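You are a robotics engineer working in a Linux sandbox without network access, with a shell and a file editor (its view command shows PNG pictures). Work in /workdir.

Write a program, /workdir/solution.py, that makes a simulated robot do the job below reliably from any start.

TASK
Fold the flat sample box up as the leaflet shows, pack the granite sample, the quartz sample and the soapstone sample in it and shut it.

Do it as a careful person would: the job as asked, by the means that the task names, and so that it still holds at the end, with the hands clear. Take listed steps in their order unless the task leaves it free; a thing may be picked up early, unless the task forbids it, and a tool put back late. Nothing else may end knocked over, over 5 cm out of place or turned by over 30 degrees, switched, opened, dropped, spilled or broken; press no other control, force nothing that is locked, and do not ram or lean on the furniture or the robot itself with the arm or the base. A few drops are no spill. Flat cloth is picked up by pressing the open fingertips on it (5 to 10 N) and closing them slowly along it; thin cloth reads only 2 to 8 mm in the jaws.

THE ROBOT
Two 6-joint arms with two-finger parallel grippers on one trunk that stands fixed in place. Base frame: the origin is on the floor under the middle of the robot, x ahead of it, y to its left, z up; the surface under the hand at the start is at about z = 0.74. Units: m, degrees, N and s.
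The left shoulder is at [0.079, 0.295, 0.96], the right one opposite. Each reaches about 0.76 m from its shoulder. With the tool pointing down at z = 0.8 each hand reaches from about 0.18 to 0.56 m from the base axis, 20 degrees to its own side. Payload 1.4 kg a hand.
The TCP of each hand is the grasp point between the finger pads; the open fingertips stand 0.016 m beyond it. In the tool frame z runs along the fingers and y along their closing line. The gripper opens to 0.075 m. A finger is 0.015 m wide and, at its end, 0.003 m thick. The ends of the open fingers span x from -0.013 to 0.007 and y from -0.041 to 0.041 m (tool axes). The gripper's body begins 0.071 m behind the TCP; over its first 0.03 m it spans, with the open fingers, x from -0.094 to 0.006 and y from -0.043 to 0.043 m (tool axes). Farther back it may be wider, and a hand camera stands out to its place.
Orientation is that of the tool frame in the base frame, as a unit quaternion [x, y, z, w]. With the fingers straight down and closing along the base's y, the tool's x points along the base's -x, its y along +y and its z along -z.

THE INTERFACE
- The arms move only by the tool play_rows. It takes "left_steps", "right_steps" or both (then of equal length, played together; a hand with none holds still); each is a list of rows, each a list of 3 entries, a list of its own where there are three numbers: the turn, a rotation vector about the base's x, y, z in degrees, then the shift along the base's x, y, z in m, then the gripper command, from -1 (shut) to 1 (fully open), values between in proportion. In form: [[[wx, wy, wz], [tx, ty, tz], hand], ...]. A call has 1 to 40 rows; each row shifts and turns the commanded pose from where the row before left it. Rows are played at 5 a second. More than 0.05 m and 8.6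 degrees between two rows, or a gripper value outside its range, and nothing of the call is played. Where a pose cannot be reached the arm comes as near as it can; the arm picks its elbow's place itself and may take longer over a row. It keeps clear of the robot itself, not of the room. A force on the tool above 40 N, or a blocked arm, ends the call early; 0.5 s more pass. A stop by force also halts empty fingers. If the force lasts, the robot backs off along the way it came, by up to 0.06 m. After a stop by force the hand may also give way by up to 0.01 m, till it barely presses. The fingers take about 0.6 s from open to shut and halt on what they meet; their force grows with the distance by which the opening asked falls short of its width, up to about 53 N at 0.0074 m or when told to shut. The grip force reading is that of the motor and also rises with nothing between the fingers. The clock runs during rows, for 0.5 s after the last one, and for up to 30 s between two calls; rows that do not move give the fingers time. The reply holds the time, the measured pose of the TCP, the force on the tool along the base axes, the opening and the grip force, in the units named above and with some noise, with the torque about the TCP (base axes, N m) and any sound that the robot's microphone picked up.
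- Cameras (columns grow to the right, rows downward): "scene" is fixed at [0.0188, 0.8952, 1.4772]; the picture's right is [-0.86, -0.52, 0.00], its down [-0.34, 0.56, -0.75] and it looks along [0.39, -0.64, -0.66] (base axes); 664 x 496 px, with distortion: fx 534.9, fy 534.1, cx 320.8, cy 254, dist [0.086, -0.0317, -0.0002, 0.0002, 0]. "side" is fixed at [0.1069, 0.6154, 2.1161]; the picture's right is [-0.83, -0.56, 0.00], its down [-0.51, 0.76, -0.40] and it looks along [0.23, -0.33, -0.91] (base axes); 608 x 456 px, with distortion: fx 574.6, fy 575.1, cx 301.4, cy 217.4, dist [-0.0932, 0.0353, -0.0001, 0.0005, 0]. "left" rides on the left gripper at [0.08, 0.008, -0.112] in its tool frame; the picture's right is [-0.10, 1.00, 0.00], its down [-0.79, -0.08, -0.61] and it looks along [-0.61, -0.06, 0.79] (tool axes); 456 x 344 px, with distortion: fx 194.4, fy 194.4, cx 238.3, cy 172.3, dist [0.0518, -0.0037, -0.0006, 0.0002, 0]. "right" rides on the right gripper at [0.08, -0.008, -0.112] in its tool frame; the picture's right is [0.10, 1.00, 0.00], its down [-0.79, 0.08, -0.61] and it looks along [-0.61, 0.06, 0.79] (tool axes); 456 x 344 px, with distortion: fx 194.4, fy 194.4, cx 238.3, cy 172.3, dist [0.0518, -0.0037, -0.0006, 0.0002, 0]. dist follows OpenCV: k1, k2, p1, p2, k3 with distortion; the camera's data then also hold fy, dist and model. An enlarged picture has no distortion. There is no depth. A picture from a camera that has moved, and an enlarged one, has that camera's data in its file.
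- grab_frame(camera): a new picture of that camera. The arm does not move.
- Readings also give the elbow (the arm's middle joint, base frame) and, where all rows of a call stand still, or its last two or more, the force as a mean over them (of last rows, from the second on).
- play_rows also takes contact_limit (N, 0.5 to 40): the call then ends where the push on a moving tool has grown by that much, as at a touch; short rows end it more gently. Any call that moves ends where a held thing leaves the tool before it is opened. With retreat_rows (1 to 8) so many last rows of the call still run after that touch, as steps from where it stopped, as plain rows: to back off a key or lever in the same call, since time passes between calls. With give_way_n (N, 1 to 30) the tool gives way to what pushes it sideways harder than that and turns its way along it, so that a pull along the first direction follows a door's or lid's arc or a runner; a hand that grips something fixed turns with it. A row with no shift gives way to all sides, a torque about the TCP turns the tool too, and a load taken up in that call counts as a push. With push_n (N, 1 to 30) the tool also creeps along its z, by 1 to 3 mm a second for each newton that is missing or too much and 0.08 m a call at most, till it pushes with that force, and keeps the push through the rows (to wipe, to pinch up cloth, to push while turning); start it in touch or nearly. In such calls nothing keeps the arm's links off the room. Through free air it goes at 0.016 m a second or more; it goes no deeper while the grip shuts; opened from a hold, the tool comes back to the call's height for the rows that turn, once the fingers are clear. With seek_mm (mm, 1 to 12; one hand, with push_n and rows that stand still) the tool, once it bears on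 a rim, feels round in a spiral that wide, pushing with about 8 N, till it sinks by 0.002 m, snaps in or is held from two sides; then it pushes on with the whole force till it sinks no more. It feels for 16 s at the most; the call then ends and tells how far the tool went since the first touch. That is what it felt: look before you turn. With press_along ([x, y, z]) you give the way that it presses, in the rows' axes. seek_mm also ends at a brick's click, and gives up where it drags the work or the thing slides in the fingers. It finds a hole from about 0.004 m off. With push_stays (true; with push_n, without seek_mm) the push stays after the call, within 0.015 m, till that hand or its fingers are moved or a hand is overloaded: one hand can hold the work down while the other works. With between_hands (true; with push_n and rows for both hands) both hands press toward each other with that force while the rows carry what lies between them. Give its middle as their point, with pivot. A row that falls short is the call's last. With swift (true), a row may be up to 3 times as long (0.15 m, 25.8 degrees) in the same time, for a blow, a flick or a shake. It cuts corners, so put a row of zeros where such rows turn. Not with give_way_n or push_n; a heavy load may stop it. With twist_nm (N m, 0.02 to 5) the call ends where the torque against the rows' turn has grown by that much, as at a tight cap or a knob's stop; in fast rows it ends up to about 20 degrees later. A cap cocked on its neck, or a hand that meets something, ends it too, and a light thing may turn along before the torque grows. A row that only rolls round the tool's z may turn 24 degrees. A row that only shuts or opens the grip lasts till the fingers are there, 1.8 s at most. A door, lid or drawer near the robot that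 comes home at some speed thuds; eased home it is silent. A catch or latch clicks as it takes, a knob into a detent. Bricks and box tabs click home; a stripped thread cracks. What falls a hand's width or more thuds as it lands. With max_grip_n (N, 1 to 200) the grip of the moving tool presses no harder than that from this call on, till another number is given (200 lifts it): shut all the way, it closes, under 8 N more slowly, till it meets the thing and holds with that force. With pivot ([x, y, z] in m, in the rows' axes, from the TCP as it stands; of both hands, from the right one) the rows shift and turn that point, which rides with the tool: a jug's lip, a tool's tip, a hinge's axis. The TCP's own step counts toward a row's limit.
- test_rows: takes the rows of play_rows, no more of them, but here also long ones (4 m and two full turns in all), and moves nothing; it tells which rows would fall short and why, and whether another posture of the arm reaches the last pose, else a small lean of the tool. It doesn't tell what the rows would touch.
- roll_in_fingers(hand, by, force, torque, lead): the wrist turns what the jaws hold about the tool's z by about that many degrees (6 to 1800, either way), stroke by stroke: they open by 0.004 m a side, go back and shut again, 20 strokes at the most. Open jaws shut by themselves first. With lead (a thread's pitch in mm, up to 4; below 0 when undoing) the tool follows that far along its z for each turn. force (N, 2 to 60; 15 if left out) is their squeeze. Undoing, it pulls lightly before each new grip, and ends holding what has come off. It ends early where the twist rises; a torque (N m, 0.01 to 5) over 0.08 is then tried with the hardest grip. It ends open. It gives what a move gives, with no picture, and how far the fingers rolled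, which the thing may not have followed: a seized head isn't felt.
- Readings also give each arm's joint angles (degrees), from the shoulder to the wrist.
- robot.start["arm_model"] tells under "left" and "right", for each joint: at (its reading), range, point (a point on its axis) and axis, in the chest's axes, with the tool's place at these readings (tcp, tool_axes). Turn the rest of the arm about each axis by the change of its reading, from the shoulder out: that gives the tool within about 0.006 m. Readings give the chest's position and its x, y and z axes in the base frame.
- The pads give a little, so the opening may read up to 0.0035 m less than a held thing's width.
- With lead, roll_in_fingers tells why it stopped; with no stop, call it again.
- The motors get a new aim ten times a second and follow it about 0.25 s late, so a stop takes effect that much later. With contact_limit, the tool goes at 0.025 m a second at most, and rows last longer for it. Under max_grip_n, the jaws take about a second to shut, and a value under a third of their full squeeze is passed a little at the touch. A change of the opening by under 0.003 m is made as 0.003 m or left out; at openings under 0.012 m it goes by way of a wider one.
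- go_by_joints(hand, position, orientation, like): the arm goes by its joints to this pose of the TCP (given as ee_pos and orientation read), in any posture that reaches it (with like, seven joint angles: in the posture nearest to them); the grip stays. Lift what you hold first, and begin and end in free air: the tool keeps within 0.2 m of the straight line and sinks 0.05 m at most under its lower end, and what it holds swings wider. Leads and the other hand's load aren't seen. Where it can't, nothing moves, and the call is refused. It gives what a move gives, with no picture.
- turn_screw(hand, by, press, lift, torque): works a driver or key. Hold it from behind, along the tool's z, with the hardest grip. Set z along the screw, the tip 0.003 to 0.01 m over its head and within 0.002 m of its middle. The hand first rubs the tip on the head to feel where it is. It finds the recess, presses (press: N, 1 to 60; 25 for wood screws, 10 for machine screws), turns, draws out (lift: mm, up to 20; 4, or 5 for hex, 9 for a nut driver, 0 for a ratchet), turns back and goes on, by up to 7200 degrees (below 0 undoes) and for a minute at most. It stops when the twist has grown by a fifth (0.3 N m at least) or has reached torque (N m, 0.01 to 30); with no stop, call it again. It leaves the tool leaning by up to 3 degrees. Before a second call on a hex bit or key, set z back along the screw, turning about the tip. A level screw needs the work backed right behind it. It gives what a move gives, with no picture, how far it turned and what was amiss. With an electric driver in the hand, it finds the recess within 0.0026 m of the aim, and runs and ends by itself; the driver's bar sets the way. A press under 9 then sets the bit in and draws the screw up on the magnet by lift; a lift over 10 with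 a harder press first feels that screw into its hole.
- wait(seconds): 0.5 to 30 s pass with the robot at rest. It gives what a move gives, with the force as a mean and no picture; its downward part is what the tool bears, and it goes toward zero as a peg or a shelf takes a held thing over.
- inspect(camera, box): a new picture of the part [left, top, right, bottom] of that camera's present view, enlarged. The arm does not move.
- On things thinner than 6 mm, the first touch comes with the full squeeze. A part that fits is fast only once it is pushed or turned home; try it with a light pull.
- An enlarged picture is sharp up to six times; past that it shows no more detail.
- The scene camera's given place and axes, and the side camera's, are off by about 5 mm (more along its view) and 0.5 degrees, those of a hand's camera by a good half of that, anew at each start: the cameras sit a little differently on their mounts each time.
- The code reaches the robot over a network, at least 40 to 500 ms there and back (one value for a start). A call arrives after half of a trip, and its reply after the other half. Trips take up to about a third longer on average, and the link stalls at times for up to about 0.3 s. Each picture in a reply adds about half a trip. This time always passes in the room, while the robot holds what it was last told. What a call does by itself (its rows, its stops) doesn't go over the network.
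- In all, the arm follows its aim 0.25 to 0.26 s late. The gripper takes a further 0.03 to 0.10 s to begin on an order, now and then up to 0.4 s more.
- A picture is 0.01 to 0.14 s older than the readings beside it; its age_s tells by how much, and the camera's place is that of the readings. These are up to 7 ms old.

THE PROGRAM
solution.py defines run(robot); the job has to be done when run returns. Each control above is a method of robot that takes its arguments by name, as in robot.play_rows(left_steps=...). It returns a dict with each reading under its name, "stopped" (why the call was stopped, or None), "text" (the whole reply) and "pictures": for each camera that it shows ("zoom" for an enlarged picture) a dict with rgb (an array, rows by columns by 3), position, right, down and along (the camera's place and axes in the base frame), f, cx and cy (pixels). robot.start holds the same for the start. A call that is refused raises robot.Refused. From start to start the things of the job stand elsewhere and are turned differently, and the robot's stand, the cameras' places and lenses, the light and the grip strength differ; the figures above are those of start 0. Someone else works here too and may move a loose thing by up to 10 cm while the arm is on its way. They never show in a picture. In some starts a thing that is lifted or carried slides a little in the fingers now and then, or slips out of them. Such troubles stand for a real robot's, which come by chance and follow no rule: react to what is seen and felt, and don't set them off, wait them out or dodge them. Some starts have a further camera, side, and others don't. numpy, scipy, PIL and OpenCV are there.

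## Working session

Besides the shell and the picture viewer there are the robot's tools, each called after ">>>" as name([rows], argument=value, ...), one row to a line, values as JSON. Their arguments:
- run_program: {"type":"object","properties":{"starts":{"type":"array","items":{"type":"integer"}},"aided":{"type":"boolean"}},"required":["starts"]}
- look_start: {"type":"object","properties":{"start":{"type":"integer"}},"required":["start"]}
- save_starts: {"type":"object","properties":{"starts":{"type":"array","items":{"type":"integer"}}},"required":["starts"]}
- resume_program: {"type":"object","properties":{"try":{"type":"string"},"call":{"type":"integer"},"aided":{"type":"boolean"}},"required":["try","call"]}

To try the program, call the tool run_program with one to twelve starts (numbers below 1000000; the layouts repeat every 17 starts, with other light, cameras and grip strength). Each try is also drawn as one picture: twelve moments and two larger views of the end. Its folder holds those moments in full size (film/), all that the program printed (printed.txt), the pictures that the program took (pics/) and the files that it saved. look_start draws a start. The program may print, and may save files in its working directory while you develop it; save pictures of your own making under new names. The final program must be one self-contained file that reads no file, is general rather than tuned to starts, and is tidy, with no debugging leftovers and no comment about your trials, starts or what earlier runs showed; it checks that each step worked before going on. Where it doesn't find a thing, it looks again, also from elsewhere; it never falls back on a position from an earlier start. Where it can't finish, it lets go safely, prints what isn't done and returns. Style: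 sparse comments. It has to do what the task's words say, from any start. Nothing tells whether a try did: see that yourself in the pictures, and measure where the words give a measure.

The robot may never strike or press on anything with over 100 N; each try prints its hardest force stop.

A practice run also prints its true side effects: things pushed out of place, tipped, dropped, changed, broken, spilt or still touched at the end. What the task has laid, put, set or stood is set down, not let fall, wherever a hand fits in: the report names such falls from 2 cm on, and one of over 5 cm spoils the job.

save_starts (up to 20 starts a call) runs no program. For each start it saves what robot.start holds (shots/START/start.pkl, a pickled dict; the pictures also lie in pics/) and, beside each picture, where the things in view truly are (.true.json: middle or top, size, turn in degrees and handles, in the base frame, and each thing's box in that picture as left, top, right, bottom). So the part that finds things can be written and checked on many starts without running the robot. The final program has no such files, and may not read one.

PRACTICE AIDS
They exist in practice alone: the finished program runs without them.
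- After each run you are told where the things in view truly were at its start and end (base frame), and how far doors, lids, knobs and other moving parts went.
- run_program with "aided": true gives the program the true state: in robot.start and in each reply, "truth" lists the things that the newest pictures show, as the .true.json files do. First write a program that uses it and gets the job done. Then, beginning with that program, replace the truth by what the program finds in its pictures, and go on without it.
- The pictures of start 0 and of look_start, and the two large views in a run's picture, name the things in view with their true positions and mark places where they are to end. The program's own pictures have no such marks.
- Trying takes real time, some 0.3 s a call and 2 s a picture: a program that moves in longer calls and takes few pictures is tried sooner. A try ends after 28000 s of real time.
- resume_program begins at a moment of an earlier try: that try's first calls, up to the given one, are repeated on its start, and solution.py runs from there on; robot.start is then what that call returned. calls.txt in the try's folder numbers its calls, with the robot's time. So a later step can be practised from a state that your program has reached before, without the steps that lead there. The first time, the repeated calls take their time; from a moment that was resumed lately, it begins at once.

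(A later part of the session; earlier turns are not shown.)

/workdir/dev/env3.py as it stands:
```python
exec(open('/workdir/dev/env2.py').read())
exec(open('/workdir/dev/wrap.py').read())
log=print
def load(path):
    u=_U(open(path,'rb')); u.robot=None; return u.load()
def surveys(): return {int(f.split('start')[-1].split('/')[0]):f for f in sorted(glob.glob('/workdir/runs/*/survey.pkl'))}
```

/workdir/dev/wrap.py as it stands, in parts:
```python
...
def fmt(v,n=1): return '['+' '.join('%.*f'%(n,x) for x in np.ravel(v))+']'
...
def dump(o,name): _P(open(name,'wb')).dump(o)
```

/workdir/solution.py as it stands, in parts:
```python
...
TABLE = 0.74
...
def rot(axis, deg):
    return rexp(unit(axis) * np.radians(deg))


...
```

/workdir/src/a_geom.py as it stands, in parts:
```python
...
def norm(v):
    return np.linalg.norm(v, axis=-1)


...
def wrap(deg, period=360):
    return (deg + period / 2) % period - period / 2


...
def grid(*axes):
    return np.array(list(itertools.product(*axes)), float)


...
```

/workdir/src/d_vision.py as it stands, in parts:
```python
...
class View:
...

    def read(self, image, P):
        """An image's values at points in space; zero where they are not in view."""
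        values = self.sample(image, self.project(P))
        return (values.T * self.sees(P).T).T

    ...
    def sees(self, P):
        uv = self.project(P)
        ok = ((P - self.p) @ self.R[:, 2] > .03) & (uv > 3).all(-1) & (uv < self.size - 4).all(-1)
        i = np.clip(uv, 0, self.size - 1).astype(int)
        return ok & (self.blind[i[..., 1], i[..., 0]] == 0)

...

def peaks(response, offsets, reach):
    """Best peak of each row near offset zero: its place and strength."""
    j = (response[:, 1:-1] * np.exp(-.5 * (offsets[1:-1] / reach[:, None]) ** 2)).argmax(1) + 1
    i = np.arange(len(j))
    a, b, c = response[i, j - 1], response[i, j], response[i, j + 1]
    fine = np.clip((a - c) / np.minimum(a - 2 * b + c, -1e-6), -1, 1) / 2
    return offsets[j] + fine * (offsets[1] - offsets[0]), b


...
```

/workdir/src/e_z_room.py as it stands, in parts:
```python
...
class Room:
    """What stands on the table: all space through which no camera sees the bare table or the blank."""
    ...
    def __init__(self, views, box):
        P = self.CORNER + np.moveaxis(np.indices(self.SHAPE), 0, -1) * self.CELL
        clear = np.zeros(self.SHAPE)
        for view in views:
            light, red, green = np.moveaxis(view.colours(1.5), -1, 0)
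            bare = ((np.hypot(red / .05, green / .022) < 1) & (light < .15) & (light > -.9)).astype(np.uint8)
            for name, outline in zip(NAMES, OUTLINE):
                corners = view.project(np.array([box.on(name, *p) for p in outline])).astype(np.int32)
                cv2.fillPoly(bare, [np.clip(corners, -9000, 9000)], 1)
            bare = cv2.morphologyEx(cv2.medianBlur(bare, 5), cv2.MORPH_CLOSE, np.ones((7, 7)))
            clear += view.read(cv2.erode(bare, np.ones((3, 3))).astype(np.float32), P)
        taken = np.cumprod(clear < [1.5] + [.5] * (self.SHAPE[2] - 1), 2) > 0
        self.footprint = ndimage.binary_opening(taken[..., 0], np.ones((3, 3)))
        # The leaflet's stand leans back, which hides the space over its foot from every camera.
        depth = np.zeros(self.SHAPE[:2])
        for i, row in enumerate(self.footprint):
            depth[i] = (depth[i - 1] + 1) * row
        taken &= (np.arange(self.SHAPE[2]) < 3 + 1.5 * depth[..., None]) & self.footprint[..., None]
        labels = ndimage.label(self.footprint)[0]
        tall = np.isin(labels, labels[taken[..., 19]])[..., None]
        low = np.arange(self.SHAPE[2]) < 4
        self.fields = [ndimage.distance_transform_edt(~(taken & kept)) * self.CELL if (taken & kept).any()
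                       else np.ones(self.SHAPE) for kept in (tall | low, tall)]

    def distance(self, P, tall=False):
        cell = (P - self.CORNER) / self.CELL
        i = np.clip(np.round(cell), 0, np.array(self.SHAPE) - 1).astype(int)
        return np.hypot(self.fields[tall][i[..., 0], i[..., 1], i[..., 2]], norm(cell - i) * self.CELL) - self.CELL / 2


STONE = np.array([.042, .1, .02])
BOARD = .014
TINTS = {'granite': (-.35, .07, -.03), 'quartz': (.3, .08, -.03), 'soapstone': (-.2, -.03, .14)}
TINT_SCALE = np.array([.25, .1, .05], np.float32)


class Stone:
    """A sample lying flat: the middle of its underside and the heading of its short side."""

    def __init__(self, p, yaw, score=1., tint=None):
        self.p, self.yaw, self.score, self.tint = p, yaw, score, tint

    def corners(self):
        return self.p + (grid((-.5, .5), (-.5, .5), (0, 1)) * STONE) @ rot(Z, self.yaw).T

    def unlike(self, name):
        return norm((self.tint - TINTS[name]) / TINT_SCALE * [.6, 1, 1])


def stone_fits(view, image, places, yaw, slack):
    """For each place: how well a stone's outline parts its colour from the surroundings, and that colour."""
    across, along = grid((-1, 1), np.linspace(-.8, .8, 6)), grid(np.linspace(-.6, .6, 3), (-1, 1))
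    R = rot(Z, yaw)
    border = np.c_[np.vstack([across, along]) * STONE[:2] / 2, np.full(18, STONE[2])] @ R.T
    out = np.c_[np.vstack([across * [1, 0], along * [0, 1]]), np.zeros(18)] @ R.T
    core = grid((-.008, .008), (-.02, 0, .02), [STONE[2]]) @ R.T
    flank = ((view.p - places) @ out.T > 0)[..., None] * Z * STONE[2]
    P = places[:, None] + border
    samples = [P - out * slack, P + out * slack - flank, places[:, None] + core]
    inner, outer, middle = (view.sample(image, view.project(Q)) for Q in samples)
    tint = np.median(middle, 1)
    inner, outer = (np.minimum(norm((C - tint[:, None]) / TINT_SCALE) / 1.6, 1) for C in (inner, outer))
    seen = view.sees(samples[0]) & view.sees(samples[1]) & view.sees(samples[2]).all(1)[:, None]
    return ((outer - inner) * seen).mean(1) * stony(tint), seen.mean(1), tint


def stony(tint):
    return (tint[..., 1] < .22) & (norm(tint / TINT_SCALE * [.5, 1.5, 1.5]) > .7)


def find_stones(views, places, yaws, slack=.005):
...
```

View /tmp/a.png

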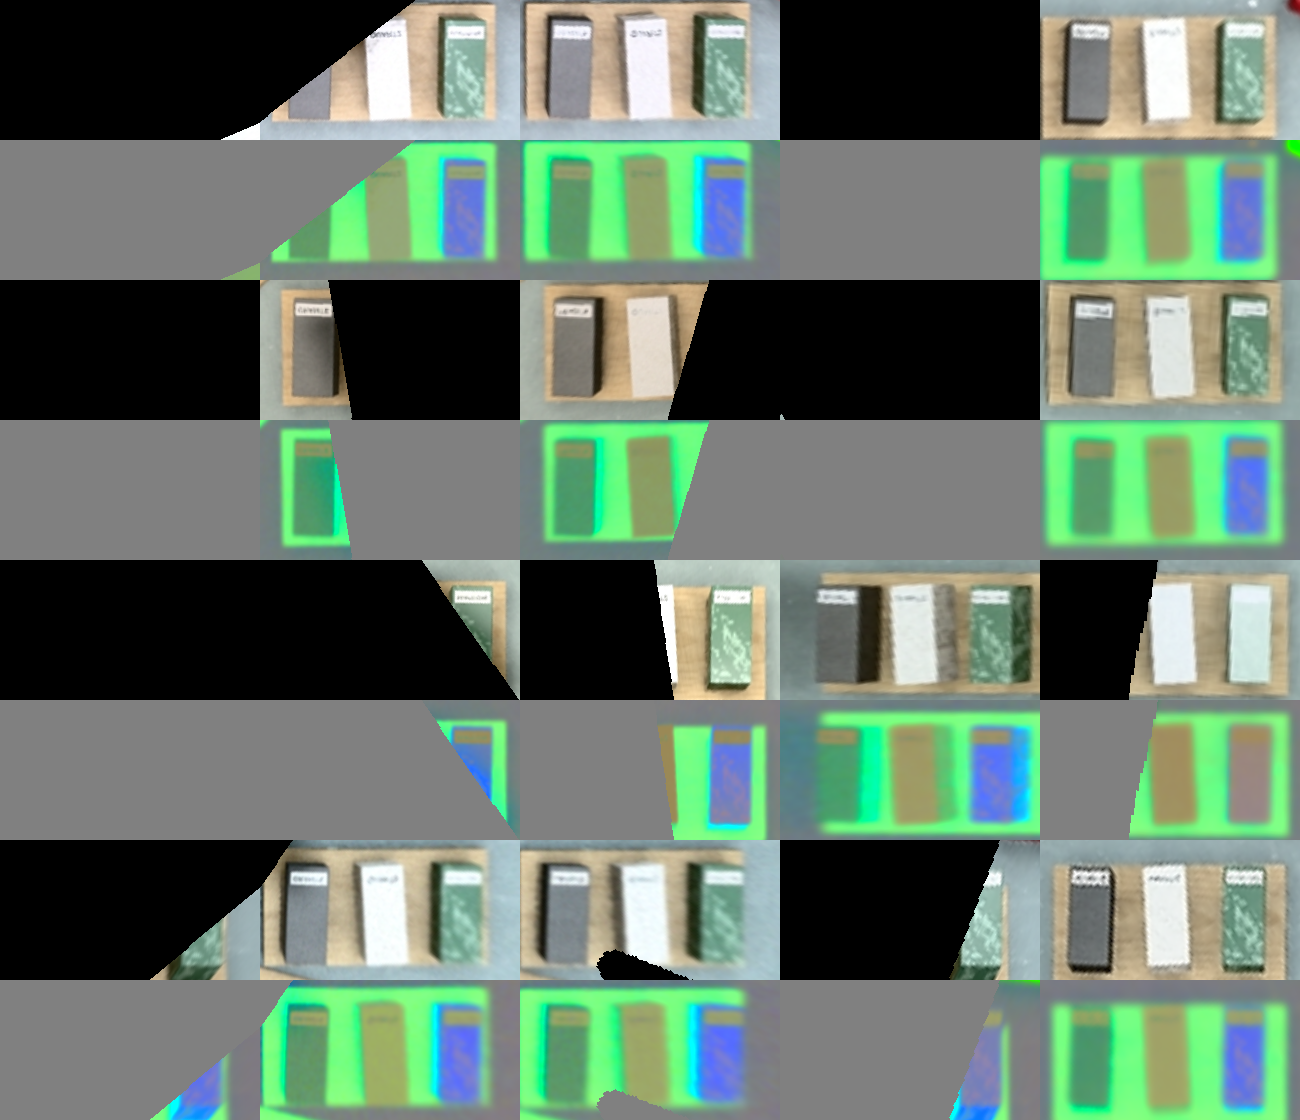

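```bash
cd /workdir; python3 - <<'EOF'
s=open('src/e_z_room.py').read()
s=s[:s.index('STONE = np.array')]+'''STONE = np.array([.042, .1, .02])
TINTS = {'granite': (-.35, .07, -.03), 'quartz': (.3, .08, -.03), 'soapstone': (-.2, -.03, .14)}


class Stone:
    """A sample lying flat: the middle of its underside and the heading of its short side."""

    def __init__(self, p, yaw, score=1.):
        self.p, self.yaw, self.score = p, yaw, score

    def points(self, across, along, up=(1,)):
        return self.p + (grid(across, along, up) * STONE) @ rot(Z, self.yaw).T

    def unlike(self, name, views):
        P = self.points(np.linspace(-.25, .25, 4), np.linspace(-.28, .28, 6))
        colours = np.vstack([v.read(v.colours(1), P)[v.sees(P)] for v in views])
        return norm((np.median(colours, 0) - TINTS[name]) / (.3, .15, .05))


def find_stones(views, places, yaws, slack=.005):
    """Stones among the given places and turns, best first."""
    images = [v.stoneness() for v in views]
    tops = places + Z * STONE[2]
    places = places[sum(v.read(image - .4, tops) for v, image in zip(views, images)) > 0]
    long, short = grid((-1, 1), np.linspace(-.8, .8, 6), [0]), grid(np.linspace(-.6, .6, 4), (-1, 1), [0])
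    found = []
    for yaw in yaws:
        R = rot(Z, yaw)
        border = places[:, None] + np.vstack([long, short]) * STONE / 2 @ R.T + Z * STONE[2]
        out = np.vstack([long * X, short * Y]) @ R.T
        score, seen = np.zeros((2, len(places)))
        for view, image in zip(views, images):
            flank = ((view.p - places) @ out.T > 0)[..., None] * Z * STONE[2]
            inner, outer = border - out * slack, border + out * slack - flank
            ok = view.sees(inner) & view.sees(outer)
            score += ((view.read(image, inner) - view.read(image, outer)) * ok).mean(1)
            seen += ok.mean(1)
        score /= seen + .25
        found += [Stone(places[i], yaw, score[i]) for i in np.flatnonzero(score > .25)]
    stones = []
    while found:
        best = max(found, key=lambda s: s.score)
        R = rot(Z, best.yaw)
        near = [s for s in found if (abs((s.p - best.p) @ R)[:2] < (.036, .07)).all()]
        found = [s for s in found if s not in near]
        near = [s for s in near if s.score > best.score - .025]
        stones.append(Stone(np.mean([s.p for s in near], 0), best.yaw + np.mean([wrap(s.yaw - best.yaw, 180) for s in near]),
                            best.score))
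    return stones


def refine_stone(views, stone, reach=.012, turn=10):
    steps = np.arange(-reach, reach + .001, .002)
    places = grid(stone.p[0] + steps, stone.p[1] + steps, stone.p[2:])
    return next(iter(find_stones(views, places, stone.yaw + np.arange(-turn, turn + 1, 2.5), .003)), None)
'''
s=s.replace('''            light, red, green = np.moveaxis(view.colours(1.5), -1, 0)
            bare = ((np.hypot(red / .05, green / .022) < 1) & (light < .15) & (light > -.9)).astype(np.uint8)
''','''            bare = (off_table(view.colours(1.5)) < 1).astype(np.uint8)
''')
s=s.replace('''        near = [s for s in found if (abs((s.p - best.p) @ R)[:2] < (.036, .07)).all()]
        found = [s for s in found if s not in near]
        near = [s for s in near if s.score > best.score - .025]
''','''        close = (abs((np.array([s.p for s in found]) - best.p) @ R)[:, :2] < (.036, .07)).all(1)
        near = [s for s, c in zip(found, close) if c and s.score > best.score - .025]
        found = [s for s, c in zip(found, close) if not c]
''')
open('src/e_z_room.py','w').write(s)
s=open('src/d_vision.py').read()
s=s.replace('''    def read(self, image, P):''','''    def stoneness(self):
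        colours = self.colours(.8)
        return np.clip(np.minimum((.28 - colours[..., 1]) / .1, (off_table(colours) - .9) / .6), 0, 1)

    def read(self, image, P):''')
s=s.replace('''def peaks(response''','''def off_table(colours):
    """Below 1 for the table's colour, in light or shade."""
    light, red, green = np.moveaxis(colours, -1, 0)
    return np.sqrt((red / .05) ** 2 + (green / .022) ** 2 + (np.maximum(np.maximum(light - .07, -.8 - light), 0) / .08) ** 2)


def peaks(response''')
open('src/d_vision.py','w').write(s)
EOF
cat > /tmp/t2.py <<'EOF'
exec(open('/workdir/dev/env3.py').read())
for s in surveys():
    B,V,T=load('/tmp/sv%d.pkl'%s); W=B.world; B.room=Room(V,W.box); dump((B,V,T),'/tmp/sv%d.pkl'%s)
    for tag,U in(('all',V[-4:]),('noside',V[-4:-1]+[V[1]]),('fixed',V[-2:])):
        t0=time.time(); P=grid(np.arange(.2,.72,.006),np.arange(-.42,.6,.006),[TABLE+.008]); P=P[B.room.distance(P,True)>.02]
        S=find_stones(U,P,np.arange(0,180,10.)); t1=time.time(); out=[]
        for st in S[:5]:
            n,t=min(((n,T[n+' sample']) for n in TINTS),key=lambda a:norm(a[1]['centre']-st.p)); r=refine_stone(U,st) or st
            e=((r.p+Z*.01-t['centre'])@rot(Z,t['yaw'])*1000)[:2]; k=min(TINTS,key=lambda n:st.unlike(n,U))
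            out.append('%.2f/%.2f %s%s%.1f %s %.0f'%(st.score,r.score,n[0],k[0],st.unlike(k,U),fmt(e,0),wrap(r.yaw-t['yaw'],180)) if norm(e)<30 else '(%.2f %.1f %s)'%(st.score,st.unlike(k,U),fmt(st.p[:2],2)))
        print(s,tag,'%.1fs'%(t1-t0),' | '.join(out))
EOF
OMP_NUM_THREADS=1 python3 /tmp/t2.py
```

```text
0 all 0.4s 0.76/0.74 qq0.4 [0 4] 1 | 0.73/0.71 gg0.1 [-1 6] -0 | 0.72/0.70 ss0.2 [-0 4] -1
0 noside 0.4s 0.87/0.75 gg0.1 [-2 2] -0 | 0.80/0.77 qq0.5 [1 3] -0 | 0.71/0.67 ss0.2 [0 4] -1 | (0.30 1.1 [0.55 0.28]) | (0.29 0.4 [0.68 0.26])
0 fixed 0.2s 0.80/0.77 gg0.1 [-2 -8] -0 | 0.78/0.77 ss0.4 [-1 -8] -2 | 0.77/0.72 qq0.3 [0 -8] -0 | (0.26 1.2 [0.51 -0.13])
1 all 0.4s 0.76/0.77 gg0.1 [1 2] 0 | 0.74/0.61 qq0.1 [3 4] 2 | 0.63/0.61 ss0.1 [-1 2] 1
1 noside 0.4s 0.84/0.84 gg0.1 [3 2] 2 | 0.83/0.81 qq0.1 [4 4] -0 | 0.74/0.75 ss0.2 [10 3] -0 | (0.40 0.2 [0.63 0.23]) | (0.28 1.0 [0.52 0.45])
1 fixed 0.2s 0.77/0.76 ss0.6 [-3 -0] 0 | 0.75/0.71 qq0.1 [-3 -0] -0 | 0.69/0.77 gg0.1 [-1 1] 0
11 all 0.4s 0.83/0.78 gg0.2 [1 -4] -0 | 0.75/0.66 qq0.5 [1 -2] -2 | 0.70/0.69 ss0.2 [3 -2] -1
11 noside 0.5s 0.81/0.83 gg0.2 [-1 -4] -2 | 0.79/0.80 qq0.7 [-2 -2] -1 | 0.69/0.78 ss2.0 [-0 -2] -1 | (0.28 1.0 [0.69 -0.42]) | (0.27 0.9 [0.39 -0.08])
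11 fixed 0.2s 0.75/0.71 gg0.1 [3 -3] -0 | 0.70/0.69 ss0.2 [3 -2] -1 | 0.69/0.69 qq0.4 [4 -0] 1 | (0.26 1.3 [0.70 -0.42])
12 all 0.4s 0.81/0.70 qq0.3 [-3 7] 0 | 0.77/0.71 gg0.2 [-2 7] -0 | 0.60/0.59 ss0.3 [-2 8] -1
12 noside 0.5s 0.82/0.76 qq0.3 [-0 6] -0 | 0.82/0.78 gg0.2 [-1 6] 0 | 0.74/0.68 ss0.2 [7 7] -2 | (0.32 1.1 [0.64 0.40])
12 fixed 0.3s 0.79/0.76 qq0.2 [-5 -0] 1 | 0.72/0.74 gg0.3 [-3 -1] -1 | 0.69/0.72 ss1.2 [-3 0] -0 | (0.27 0.9 [0.40 0.01])
14 all 0.3s 0.78/0.73 ss0.7 [5 3] 0 | 0.70/0.71 gg0.4 [-2 5] -4 | 0.69/0.67 qq0.2 [4 4] 0
14 noside 0.3s 0.75/0.73 ss0.4 [5 3] -1 | 0.68/0.68 qq0.6 [5 3] -0 | 0.61/0.61 gg0.4 [-1 5] -0
14 fixed 0.2s 0.75/0.67 ss1.8 [4 4] -0 | 0.70/0.71 gg0.4 [-2 5] -4 | 0.69/0.63 qq0.3 [4 4] 1
15 all 0.9s 0.74/0.65 qq0.5 [-3 4] 1 | 0.71/0.70 gg0.1 [-3 2] 1 | 0.67/0.61 ss0.2 [-4 4] 0 | (0.35 1.0 [0.54 -0.36]) | (0.32 1.0 [0.67 -0.36])
15 noside 0.7s 0.83/0.72 gg0.3 [0 7] 0 | 0.78/0.72 ss0.1 [4 7] -5 | 0.75/0.70 qq0.8 [1 5] 0 | (0.31 1.0 [0.70 -0.35]) | (0.29 1.2 [0.59 -0.07])
15 fixed 0.5s 0.76/0.68 ss0.6 [-5 -7] -1 | 0.75/0.73 gg0.1 [-5 -7] -1 | 0.68/0.64 qq0.4 [-5 -7] 0 | (0.31 0.9 [0.63 -0.36]) | (0.30 0.8 [0.40 -0.36])
4 all 1.5s 0.68/0.59 ss0.2 [-6 0] -1 | 0.66/0.64 qq0.1 [0 1] 0 | 0.61/0.55 gg0.1 [-1 -0] -1 | (0.36 1.0 [0.55 -0.36]) | (0.32 0.8 [0.24 0.55])
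4 noside 1.8s 0.70/0.66 qq0.1 [-9 0] 0 | 0.64/0.62 ss0.2 [-7 -0] -1 | 0.61/0.57 gg0.2 [-17 -0] -4 | (0.34 0.5 [0.25 0.38]) | (0.32 0.8 [0.24 0.49])
4 fixed 0.9s 0.77/0.72 qq0.1 [2 -7] 0 | 0.70/0.75 gg0.1 [-0 -6] 0 | 0.68/0.60 ss0.1 [1 -7] 2 | (0.35 0.9 [0.55 -0.36]) | (0.32 0.8 [0.24 0.55])
9 all 1.4s 0.74/0.65 ss0.5 [-2 2] 1 | 0.71/0.66 qq0.4 [5 4] 0 | 0.71/0.66 gg0.3 [3 3] -1 | (0.28 1.1 [0.23 -0.22])
9 noside 1.2s 0.83/0.81 gg0.1 [4 1] -0 | 0.83/0.77 qq0.4 [7 4] -0 | 0.71/0.60 ss0.5 [-0 0] 5 | (0.35 0.6 [0.23 -0.22]) | (0.30 1.6 [0.50 -0.01])
9 fixed 0.8s 0.80/0.74 sq1.7 [-4 1] 0 | 0.71/0.64 qq0.3 [-3 3] -1 | 0.62/0.61 gg0.3 [-0 5] -0 | (0.31 1.2 [0.50 -0.10]) | (0.30 4.3 [0.23 0.16])
```

```bash
cd /workdir; for r in 035 039 042 046 047 048; do echo "#### $r"; sed 's/np.float64//g; s/; the commanded pose is now the measured one//; s/ (the readings are from after the stop)//' runs/${r}_start5/log.txt | sed 's/left=[0-9]* //; s/right=[0-9]* //; s/[lr][fb]e=[0-9]* *//g'| cut -c1-150 | tail -16; done
```

```text
#### 035
push 0 miss [-2.1 44.9 18.6] gap 0.0/0.0 sq 42 extra [0.0 0.0 0.0] front=24 top=1 inner=1
push 2 miss [-3.2 -33.7 -36.7] gap 0.0/0.0 sq 42 extra [0.5 5.0 -3.3] front=91 top=10 inner=8
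push 4 miss [0.6 -16.5 -13.4] gap 0.0/0.0 sq 43 extra [-0.1 1.6 -3.4] front=91 top=4 inner=3
push 6 miss [1.4 -5.6 -7.2] gap 0.0/0.0 sq 42 extra [-0.3 -0.5 -2.8] front=91 top=3 inner=2
pushed #213 tips [-1.4 -77.4 45.7] [-1.4 -77.4 45.7] gap 0.0 sq 42 F [0 -14 5] | front=91 top=3 inner=2 [361 233 741] -22.0 0
== checkpoint pushed [-0.0731 -0.1719 -3.7191] call 213 t 391.3 | front=91 top=3 inner=2 
round 0 miss [1.7 -1.3 5.7] gap 7.8/8.0 sq 0 extra [-0.0 -0.1 -1.9] front=91 top=3 inner=2
round 2 miss [2.0 4.2 9.9] gap 21.5/21.7 sq 0 extra [-0.3 -1.9 0.2] front=90 top=3 inner=2
round 4 miss [1.9 13.2 9.6] gap 34.5/34.3 sq 0 extra [-0.5 -3.1 2.2] front=91 top=3 inner=2
round 6 miss [2.6 19.3 1.8] gap 43.8/43.6 sq 0 extra [-0.2 -1.9 2.0] front=93 top=4 inner=2
round 8 miss [2.6 14.5 -0.9] gap 40.0/38.8 sq 0 extra [0.8 1.9 -1.5] front=107 top=8 inner=2
round 10 miss [2.0 9.8 -9.9] gap 32.5/33.1 sq 0 extra [1.4 4.4 -3.8] front=112 top=10 inner=2
round 12 miss [0.3 -2.2 -18.2] gap 23.9/24.7 sq 0 extra [1.3 4.0 -4.3] front=119 top=9 inner=2
round 14 miss [0.9 -14.3 -22.4] gap 13.7/13.7 sq 0 extra [1.2 3.3 -4.9] front=123 top=7 inner=2
rolled #222 tips [-0.9 -67.7 35.0] [-1.0 -54.0 36.4] gap 13.7 sq 0 F [-2 -14 9] | front=123 top=7 inner=2 [361 233 741] -21.0 0
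== checkpoint rolled call 222 t 404.6 | front=123 top=7 inner=2 
#### 039
90/86/26 0 miss [2.2 3.3 3.1] gap 45.2/45.6 sq 1 extra [0.7 -1.0 -0.6] front=86 top=95 inner=15 
90/86/26 2 miss [1.6 5.5 6.1] gap 41.6/41.3 sq 2 extra [0.8 -0.9 -0.4] front=87 top=93 inner=36 
 #230 tips [-1.7 -91.7 22.2] [-1.6 -50.6 28.7] gap 41.6 sq 2 F [-2 -3 7] | front=88 top=92 inner=46 [358 227 741] -21.0 0
90/88/48 0 miss [0.4 8.3 8.2] gap 36.1/36.7 sq 2 extra [0.9 -0.8 0.2] front=88 top=92 inner=54 
90/88/48 2 miss [0.3 5.5 5.1] gap 30.4/30.9 sq 2 extra [0.8 -0.6 1.1] front=88 top=97 inner=48 
 #233 tips [-0.3 -88.3 16.0] [-0.2 -58.0 18.1] gap 30.4 sq 2 F [-2 -5 3] | front=88 top=97 inner=48 [358 227 741] -21.0 0
90/90/68 0 miss [0.1 1.7 1.0] gap 25.4/25.7 sq 3 extra [0.7 -0.4 1.6] front=88 top=97 inner=48 
   #235 play_rows STOP stopped in row 2 (right hand): the held thing left the tool {'stopped in row 2 (right hand)': 'the held thing left the tool; th
90/90/68 2 miss [0.0 3.1 -0.2] gap 19.2/19.9 sq 5 extra [0.7 -0.4 1.6] front=88 top=98 inner=59 
not ok
 #236 tips [-0.0 -84.7 15.5] [0.0 -65.5 16.2] gap 19.2 sq 5 F [0 0 0] | front=88 top=98 inner=59 [358 226 742] -21.0 0
90/90/90 0 miss [1.2 0.7 -1.7] gap 17.3/13.6 sq 33 extra [0.8 -0.1 1.5] front=88 top=94 inner=66 
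90/90/90 2 miss [1.2 -1.6 -2.6] gap 15.9/7.0 sq 55 extra [0.9 0.0 1.2] front=88 top=88 inner=74 
 #239 tips [-1.2 -83.8 15.2] [-1.3 -67.9 16.1] gap 15.9 sq 55 F [-1 5 0] | front=88 top=87 inner=75 [359 227 742] -21.0 0
squeezed #241 tips [-1.1 -83.5 15.4] [-1.3 -68.0 16.3] gap 15.6 sq 54 F [-1 4 1] | front=88 top=87 inner=76 [359 227 742] -21.0 0
== checkpoint rolled call 241 t 421.6 | front=88 top=87 inner=76 
#### 042
tilt #243 tips [-1.2 -81.7 17.4] [-1.3 -69.9 19.1] gap 12.0 sq 42 F [-1 5 5] | front=89 top=73 inner=98 [359 227 742] -21.0 0
open #244 tips [0.4 -85.6 14.8] [0.3 -68.7 16.2] gap 16.9 sq 0 F [-1 -4 1] | front=89 top=73 inner=99 [359 227 741] -21.0 0
low #249 tips [-0.9 -84.3 8.4] [-1.0 -66.8 8.7] gap 17.5 sq 3 F [-1 -4 6] | front=88 top=82 inner=83 [359 227 741] -21.0 0
shut #252 tips [-1.1 -81.2 8.7] [-1.1 -72.5 8.9] gap 8.7 sq 47 F [-1 5 5] | front=90 top=70 inner=110 [360 229 742] -21.0 0
tilt #254 tips [-1.1 -80.6 10.8] [-1.1 -71.8 11.6] gap 8.8 sq 48 F [-1 8 9] | front=90 top=69 inner=111 back=-1 [360 228 746] -21.0 3
open #255 tips [-1.6 -84.4 9.5] [-1.6 -71.5 10.6] gap 13.0 sq 8 F [-1 -7 0] | front=89 top=72 inner=100 [359 226 742] -22.0 0
low #260 tips [-1.1 -84.2 7.6] [-1.1 -71.2 7.9] gap 13.0 sq 9 F [-1 7 5] | front=89 top=72 inner=100 [359 227 741] -22.0 0
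shut #263 tips [-0.5 -81.8 7.6] [-0.5 -73.3 7.8] gap 8.5 sq 55 F [-1 -6 5] | front=90 top=71 inner=109 back=-1 [360 228 743] -22.0 1
tilt #265 tips [-0.3 -81.0 9.8] [-0.3 -72.3 10.6] gap 8.8 sq 55 F [-1 7 8] | front=90 top=69 inner=111 back=-1 [360 228 746] -22.0 3
open #266 tips [0.5 -86.4 7.2] [0.5 -73.4 8.2] gap 13.0 sq 8 F [-1 -8 0] | front=89 top=72 inner=100 [359 224 742] -21.0 0
low #271 tips [0.6 -85.3 7.0] [0.5 -72.0 7.1] gap 13.3 sq 9 F [1 -9 6] | front=89 top=72 inner=101 [360 225 741] -21.0 0
shut #274 tips [0.5 -82.8 7.2] [0.5 -74.2 7.3] gap 8.6 sq 34 F [0 -7 6] | front=90 top=70 inner=110 [360 227 742] -21.0 0
tilt #276 tips [1.3 -82.9 8.4] [1.3 -74.2 9.1] gap 8.8 sq 55 F [1 6 9] | front=90 top=70 inner=110 back=-1 [360 226 745] -21.0 2
== checkpoint rolled call 276 t 454.6 | front=90 top=70 inner=110 back=-1 
#### 046
open #242 tips [0.2 -83.3 17.3] [0.0 -64.3 18.1] gap 19.0 sq 2 F [-1 -7 3] | front=88 top=87 inner=70 [359 228 741] -21.0 0
low #244 tips [-0.7 -82.3 18.1] [-0.9 -63.4 18.7] gap 19.0 sq 3 F [1 1 3] | front=88 top=89 inner=68 [359 228 741] -21.0 0
shut #247 tips [0.0 -81.9 17.8] [-0.1 -67.7 18.3] gap 14.2 sq 55 F [-0 4 3] | front=89 top=80 inner=86 [360 228 742] -21.0 0
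soft #250 tips [-0.2 -80.7 19.5] [-0.3 -66.5 20.1] gap 14.2 sq 14 F [-1 -4 7] | front=89 top=80 inner=87 [360 228 741] -21.0 0
open #251 tips [0.8 -82.1 16.5] [0.7 -66.2 17.1] gap 15.9 sq 4 F [-1 -3 2] | front=88 top=80 inner=84 [360 229 741] -21.0 0
low #253 tips [0.6 -81.6 17.0] [0.5 -65.9 17.5] gap 15.7 sq 3 F [-3 -11 4] | front=88 top=81 inner=84 [360 229 741] -21.0 0
shut #256 tips [0.9 -80.7 17.6] [0.8 -71.3 17.9] gap 9.4 sq 38 F [0 6 3] | front=90 top=70 inner=108 [360 229 742] -21.0 0
soft #259 tips [0.2 -79.1 19.5] [0.2 -69.6 19.9] gap 9.5 sq 13 F [0 4 7] | front=90 top=70 inner=109 [360 229 742] -21.0 0
open #262 tips [1.0 -90.0 17.0] [0.8 -60.5 18.1] gap 29.5 sq 0 F [-0 -3 1] | front=90 top=70 inner=109 [360 229 741] -21.0 0
== checkpoint rolled call 262 t 446.0 | front=90 top=70 inner=109 
#### 047
look  ['right', 'scene'] 0.36 box err [0.2 -0.3] yaw -0.1 front=92 top=70 inner=109 lw=-1 rw=1
#### 048
press 47 2 #333 tips [-2.5 -76.5 46.3] [-2.5 -76.5 46.3] gap 0.0 sq 40 F [0 0 3] | front=89 top=80 inner=99 [358 224 742] -21.0 0
press 47 10 #334 tips [-2.9 -74.3 49.8] [-2.9 -74.3 49.8] gap 0.0 sq 41 F [0 2 13] | front=90 top=80 inner=99 [358 224 742] -21.0 0
press 47 24 #336 tips [-3.0 -72.0 54.0] [-3.0 -72.0 54.0] gap 0.0 sq 41 F [1 2 28] | front=91 top=80 inner=98 [358 224 742] -21.0 0
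press 47 36 #338 tips [-2.4 -70.5 55.7] [-2.4 -70.5 55.7] gap 0.0 sq 40 F [-1 -2 38] | front=91 top=84 inner=96 [358 224 742] -21.0 0
off #341 tips [-2.2 -76.0 70.5] [-2.2 -76.0 70.5] gap 0.0 sq 40 F [1 -8 -1] | front=89 top=84 inner=95 [358 224 742] -21.0 0
press 47 2 #346 tips [0.2 -74.9 45.5] [0.2 -74.9 45.5] gap 0.0 sq 40 F [-1 -10 3] | front=89 top=84 inner=95 [358 224 742] -21.0 0
press 47 10 #347 tips [0.5 -71.9 49.8] [0.5 -71.9 49.8] gap 0.0 sq 40 F [-0 2 13] | front=89 top=84 inner=95 [358 224 742] -21.0 0
press 47 24 #349 tips [0.6 -69.8 53.8] [0.6 -69.8 53.8] gap 0.0 sq 40 F [0 -1 26] | front=91 top=88 inner=90 [358 224 742] -21.0 0
press 47 36 #351 tips [0.3 -67.8 55.7] [0.3 -67.8 55.7] gap 0.0 sq 40 F [1 -0 37] | front=91 top=91 inner=88 [358 224 742] -21.0 0
off #354 tips [1.3 -74.5 69.8] [1.3 -74.5 69.8] gap 0.0 sq 40 F [0 -3 -2] | front=89 top=92 inner=87 [358 224 742] -21.0 0
```

```bash
cd /workdir; for r in 051 052; do echo "#### $r"; sed 's/np.float64//g; s/; the commanded pose is now the measured one//; s/ (the readings are from after the stop)//' runs/${r}_start5/log.txt | grep -v '^look  ' | sed 's/front=.*inner=[0-9]* //; s/left=[0-9]* //; s/right=[0-9]* //; s/[lr][fb]e=[0-9]* *//g; s/tips.*gap/gap/'| cut -c1-170 | tail -34; done; grep -n "^ROLL\|ROLL=" -A3 runs/039_start5/solution.py | cut -c1-400 | head; grep -h swing runs/054_start5/log.txt | cut -c1-150; grep -h over runs/054_start5/log.txt | cut -c1-150
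```

```text
#### 051
   #510 wait   {'stops so far': 1}
   #511 play_rows   {'stops so far': 1}
   #512 play_rows   {'stops so far': 1}
end #515 gap 64.6 sq 0 F [0 1 -2] | lw=92 rw=1 [398 367 741] -174.0 0
== checkpoint left wing call 515 t 812.4 | lw=92 rw=1
best 0.20 left (-0.025, 34, -1)
   #516 play_rows   {'stops so far': 1}
   #518 play_rows   {'stops so far': 1}
   #520 play_rows   {'stops so far': 1}
   #521 play_rows   {'stops so far': 1}
   #522 play_rows   {'stops so far': 1}
   #523 play_rows   {'stops so far': 1}
   #524 play_rows STOP stopped in row 5 (left hand): the force on the tool passed its limit at 44 N {'stops so far': '2, the hardest at 44 N', 'stopped in row 5 (left han
   #525 play_rows   {'stops so far': '2, the hardest at 44 N'}
   #526 play_rows   {'stops so far': '2, the hardest at 44 N'}
   #527 play_rows   {'stops so far': '2, the hardest at 44 N'}
   #528 play_rows   {'stops so far': '2, the hardest at 44 N'}
   #529 play_rows   {'stops so far': '2, the hardest at 44 N'}
top #530 gap 0.0 sq 0 F [8 4 21] | lw=92 [398 367 741] -174.0 0
   #531 play_rows   {'stops so far': '2, the hardest at 44 N'}
   #532 play_rows STOP stopped in row 7 (left hand): the force on the tool passed its limit at 45 N {'stops so far': '3, the hardest at 45 N', 'stopped in row 7 (left han
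right wing got 36 0.8/0 0.1/0 0.0/0 0.0/0 0.0/0 #533 gap 74.7 sq 0 F [0 0 3] | lw=92 [398 367 741] -174.0 0
== checkpoint pried right wing left (-0.025, 34, -1) call 533 t 846.1 | lw=92 
   #534 play_rows STOP stopped in row 10 (left hand): the force on the tool passed its limit at 46 N {'stops so far': '4, the hardest at 46 N', 'stopped in row 10 (left h
mid #535 gap 67.9 sq 0 F [0 1 4] | lw=92 [398 367 741] -174.0 0
   #536 play_rows   {'stops so far': '4, the hardest at 46 N'}
up #537 gap 42.5 sq 0 F [13 2 27] | lw=92 [398 368 742] -173.0 0
   #538 play_rows STOP stopped in row 8 (left hand): the arm was blocked (hand on something outside) {'stops so far': '5, the hardest at 46 N', 'stopped in row 8 (left ha
shut #539 gap 27.3 sq 0 F [-2 1 -1] | lw=92 [397 368 741] -174.0 0
   #540 wait   {'stops so far': '5, the hardest at 46 N'}
   #541 play_rows   {'stops so far': '5, the hardest at 46 N'}
   #542 play_rows   {'stops so far': '5, the hardest at 46 N'}
end #545 gap 65.3 sq 0 F [1 0 -2] | lw=92 [399 369 741] -173.0 0
== checkpoint right wing call 545 t 867.4 | lw=92 
#### 052
right wing rest 2 to 2 0.0/43 #526 gap 0.0 sq 43 F [1 -1 1] | lw=92 [398 367 741] -174.0 0
look true 0 ['left', 'scene'] 0.56 box err [0.2 -2.1] yaw -0.0 lw=91 rw=-2
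right wing rest 0 to 36 67.5/10 67.0/15 66.6/13 65.3/14 63.7/13 #542 gap 63.7 sq 13 F [8 -1 26] | lw=92 rw=35 [401 372 742] -172.0 0
look true 14 ['left', 'scene'] 0.53 box err [0.2 -1.5] yaw -0.4 lw=90 rw=11
right wing rest 11 to 38 63.3/10 62.0/12 60.8/12 59.0/10 #557 gap 59.0 sq 10 F [11 -3 28] | lw=92 rw=43 [400 372 742] -172.0 0
look true 18 ['left', 'scene'] 0.55 box err [0.3 -2.3] yaw -0.9 lw=90 rw=14
right wing rest 14 to 80 51.3/4 52.8/0 #569 gap 51.3 sq 4 F [10 -2 24] | lw=92 rw=62 [400 372 742] -172.0 0
look true 29 ['left', 'scene'] 0.47 box err [0.4 -2.5] yaw -1.1 lw=90 rw=30
right wing rest 30 to 80 52.4/1 53.6/0 #581 gap 52.4 sq 1 F [9 -2 26] | lw=92 rw=65 [400 371 742] -173.0 0
look true 32 ['left', 'scene'] 0.47 box err [0.2 -1.5] yaw -0.1 flap=-1 lw=90 rw=30
right wing rest 30 to 80 52.3/0 53.6/0 #592 gap 52.3 sq 0 F [10 -3 26] | lw=92 rw=79 [400 371 742] -173.0 0
look true 39 ['left', 'scene'] 0.48 box err [0.0 -1.7] yaw -0.2 flap=-1 lw=90 rw=36
right wing rest 36 to 167 12.0/0 12.5/0 #605 gap 12.0 sq 0 F [8 -2 26] | lw=92 rw=162 [400 371 742] -173.0 0
look true 92 ['left', 'scene'] 0.54 box err [0.2 -2.0] yaw 0.0 flap=-1 lw=90 rw=89
right wing rest 89 to 167 13.8/0 12.5/0 #617 gap 13.8 sq 0 F [7 -1 27] | lw=92 rw=164 [400 371 741] -173.0 0
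look true 97 ['left', 'scene'] 0.54 box err [-0.1 -2.4] yaw -0.3 flap=-1 lw=90 rw=94
end #622 gap 74.5 sq 0 F [-4 2 -2] | lw=92 rw=97 [400 371 741] -173.0 0
== checkpoint right wing call 622 t 982.1 | lw=92 rw=97
best 0.93 left (-0.025, 0, -1)
flap rest 0 to 36 67.6/13 67.2/11 66.6/15 65.3/16 63.6/14 #637 gap 63.6 sq 14 F [-1 6 23] | flap=36 lw=92 rw=97 [400 369 741] -173.0 0
look true 14 ['left', 'scene'] 0.54 box err [0.0 -1.6] yaw -0.3 lid=1 flap=13 lw=90 rw=94
flap rest 13 to 80 49.4/0 52.8/0 #649 gap 49.4 sq 0 F [-2 6 23] | flap=80 lw=92 rw=97 [401 367 741] -173.0 0
look true 40 ['left', 'scene'] 0.57 box err [-0.7 -0.8] yaw -0.3 lid=1 flap=41 lw=90 rw=94
flap rest 41 to 105 38.4/0 41.5/0 #661 gap 38.4 sq 0 F [1 5 23] | flap=97 lw=92 rw=97 [401 367 741] -173.0 0
look true 50 ['left', 'scene'] 0.53 box err [-0.7 -1.1] yaw -0.3 lid=1 flap=53 lw=89 rw=94
flap rest 53 to 105 41.2/0 41.5/0 #673 gap 41.2 sq 0 F [0 5 26] | flap=96 lw=92 rw=97 [401 367 741] -173.0 0
look true 52 ['left', 'scene'] 0.54 box err [-0.5 -1.4] yaw -0.3 lid=1 flap=53 lw=89 rw=94
flap rest 53 to 105 40.0/0 41.5/0 #685 gap 40.0 sq 0 F [-0 6 24] | flap=98 lw=92 rw=97 [401 367 741] -173.0 0
look true 54 ['left', 'scene'] 0.55 box err [-0.4 -1.6] yaw -0.3 back=-1 lid=1 flap=54 lw=89 rw=94
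flap rest 54 to 105 38.6/0 41.5/0 #697 gap 38.6 sq 0 F [0 6 23] | flap=102 lw=92 rw=97 [401 367 741] -173.0 0
look true 56 ['left', 'scene'] 0.57 box err [-0.3 -1.7] yaw -0.2 back=-1 lid=1 flap=55 lw=89 rw=94
end #702 gap 75.0 sq 0 F [0 -1 -2] | flap=56 lw=92 rw=97 [401 367 741] -173.0 0
== checkpoint flap call 702 t 1104.9 | flap=56 lw=92 rw=97
== checkpoint creased call 705 t 1109.3 | flap=56 lw=92 rw=97
swing 0 miss [0.2 3.5 1.1] gap 2.3/0.0 sq 29 extra [0.0 0.0 0.0] back=12 lid=10 flap=60 lw=92 rw=97
swing 5 miss [-3.4 2.6 4.3] gap 2.3/0.0 sq 29 extra [0.1 0.2 0.1] back=29 lid=13 flap=58 lw=92 rw=97
swing 10 miss [-6.4 1.3 5.2] gap 2.3/0.0 sq 29 extra [0.0 0.2 0.5] back=49 lid=13 flap=53 lw=92 rw=97
swing 15 miss [-2.1 -0.1 4.8] gap 2.3/0.0 sq 28 extra [-0.1 0.1 0.9] back=70 lid=11 flap=47 lw=92 rw=97
swing 20 miss [-1.9 -2.9 3.7] gap 2.3/0.0 sq 28 extra [-0.0 -0.1 1.5] back=89 lid=10 flap=43 lw=92 rw=97
over 0 miss [1.5 0.8 -7.0] gap 0.0/0.0 sq 40 extra [0.0 0.0 0.0] back=51 lid=1 flap=57 lw=92 rw=97
over 2 miss [-2.0 2.2 1.4] gap 0.0/0.0 sq 40 extra [-0.7 -1.0 -0.8] back=58 lid=2 flap=56 lw=92 rw=97
over 4 miss [-1.0 1.2 -0.5] gap 0.0/0.0 sq 40 extra [-0.3 -0.2 -0.3] back=68 lid=2 flap=56 lw=92 rw=97
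over 6 miss [-3.3 3.4 -3.1] gap 0.0/0.0 sq 40 extra [-0.3 -0.0 -0.3] back=83 lid=3 flap=56 lw=92 rw=97
over 8 miss [-0.8 -0.4 -1.9] gap 0.0/0.0 sq 40 extra [-0.6 -0.2 -0.5] back=91 lid=11 flap=56 lw=92 rw=97
over 10 miss [8.2 -8.5 4.7] gap 0.0/0.0 sq 40 extra [-1.3 -1.2 -1.1] back=91 lid=33 flap=56 lw=92 rw=97
over 12 miss [3.0 -4.6 6.9] gap 0.0/0.0 sq 40 extra [-1.1 -1.8 -1.2] back=91 lid=59 flap=56 lw=92 rw=97
over 14 miss [-4.0 0.5 5.2] gap 0.0/0.0 sq 40 extra [-0.7 -1.5 -0.7] back=91 lid=67 flap=56 lw=92 rw=97
over 16 miss [-3.6 1.9 2.7] gap 0.0/0.0 sq 40 extra [-0.6 -1.1 -0.4] back=91 lid=70 flap=56 lw=92 rw=97
== checkpoint over (0.02, -15, -1) [ 0.3028  0.3935 -0.084 ] call 745 t 1172.6 | front=89 top=92 inner=87 back=91 lid=70 flap=56 left=92 lfe=90 lbe=92
```

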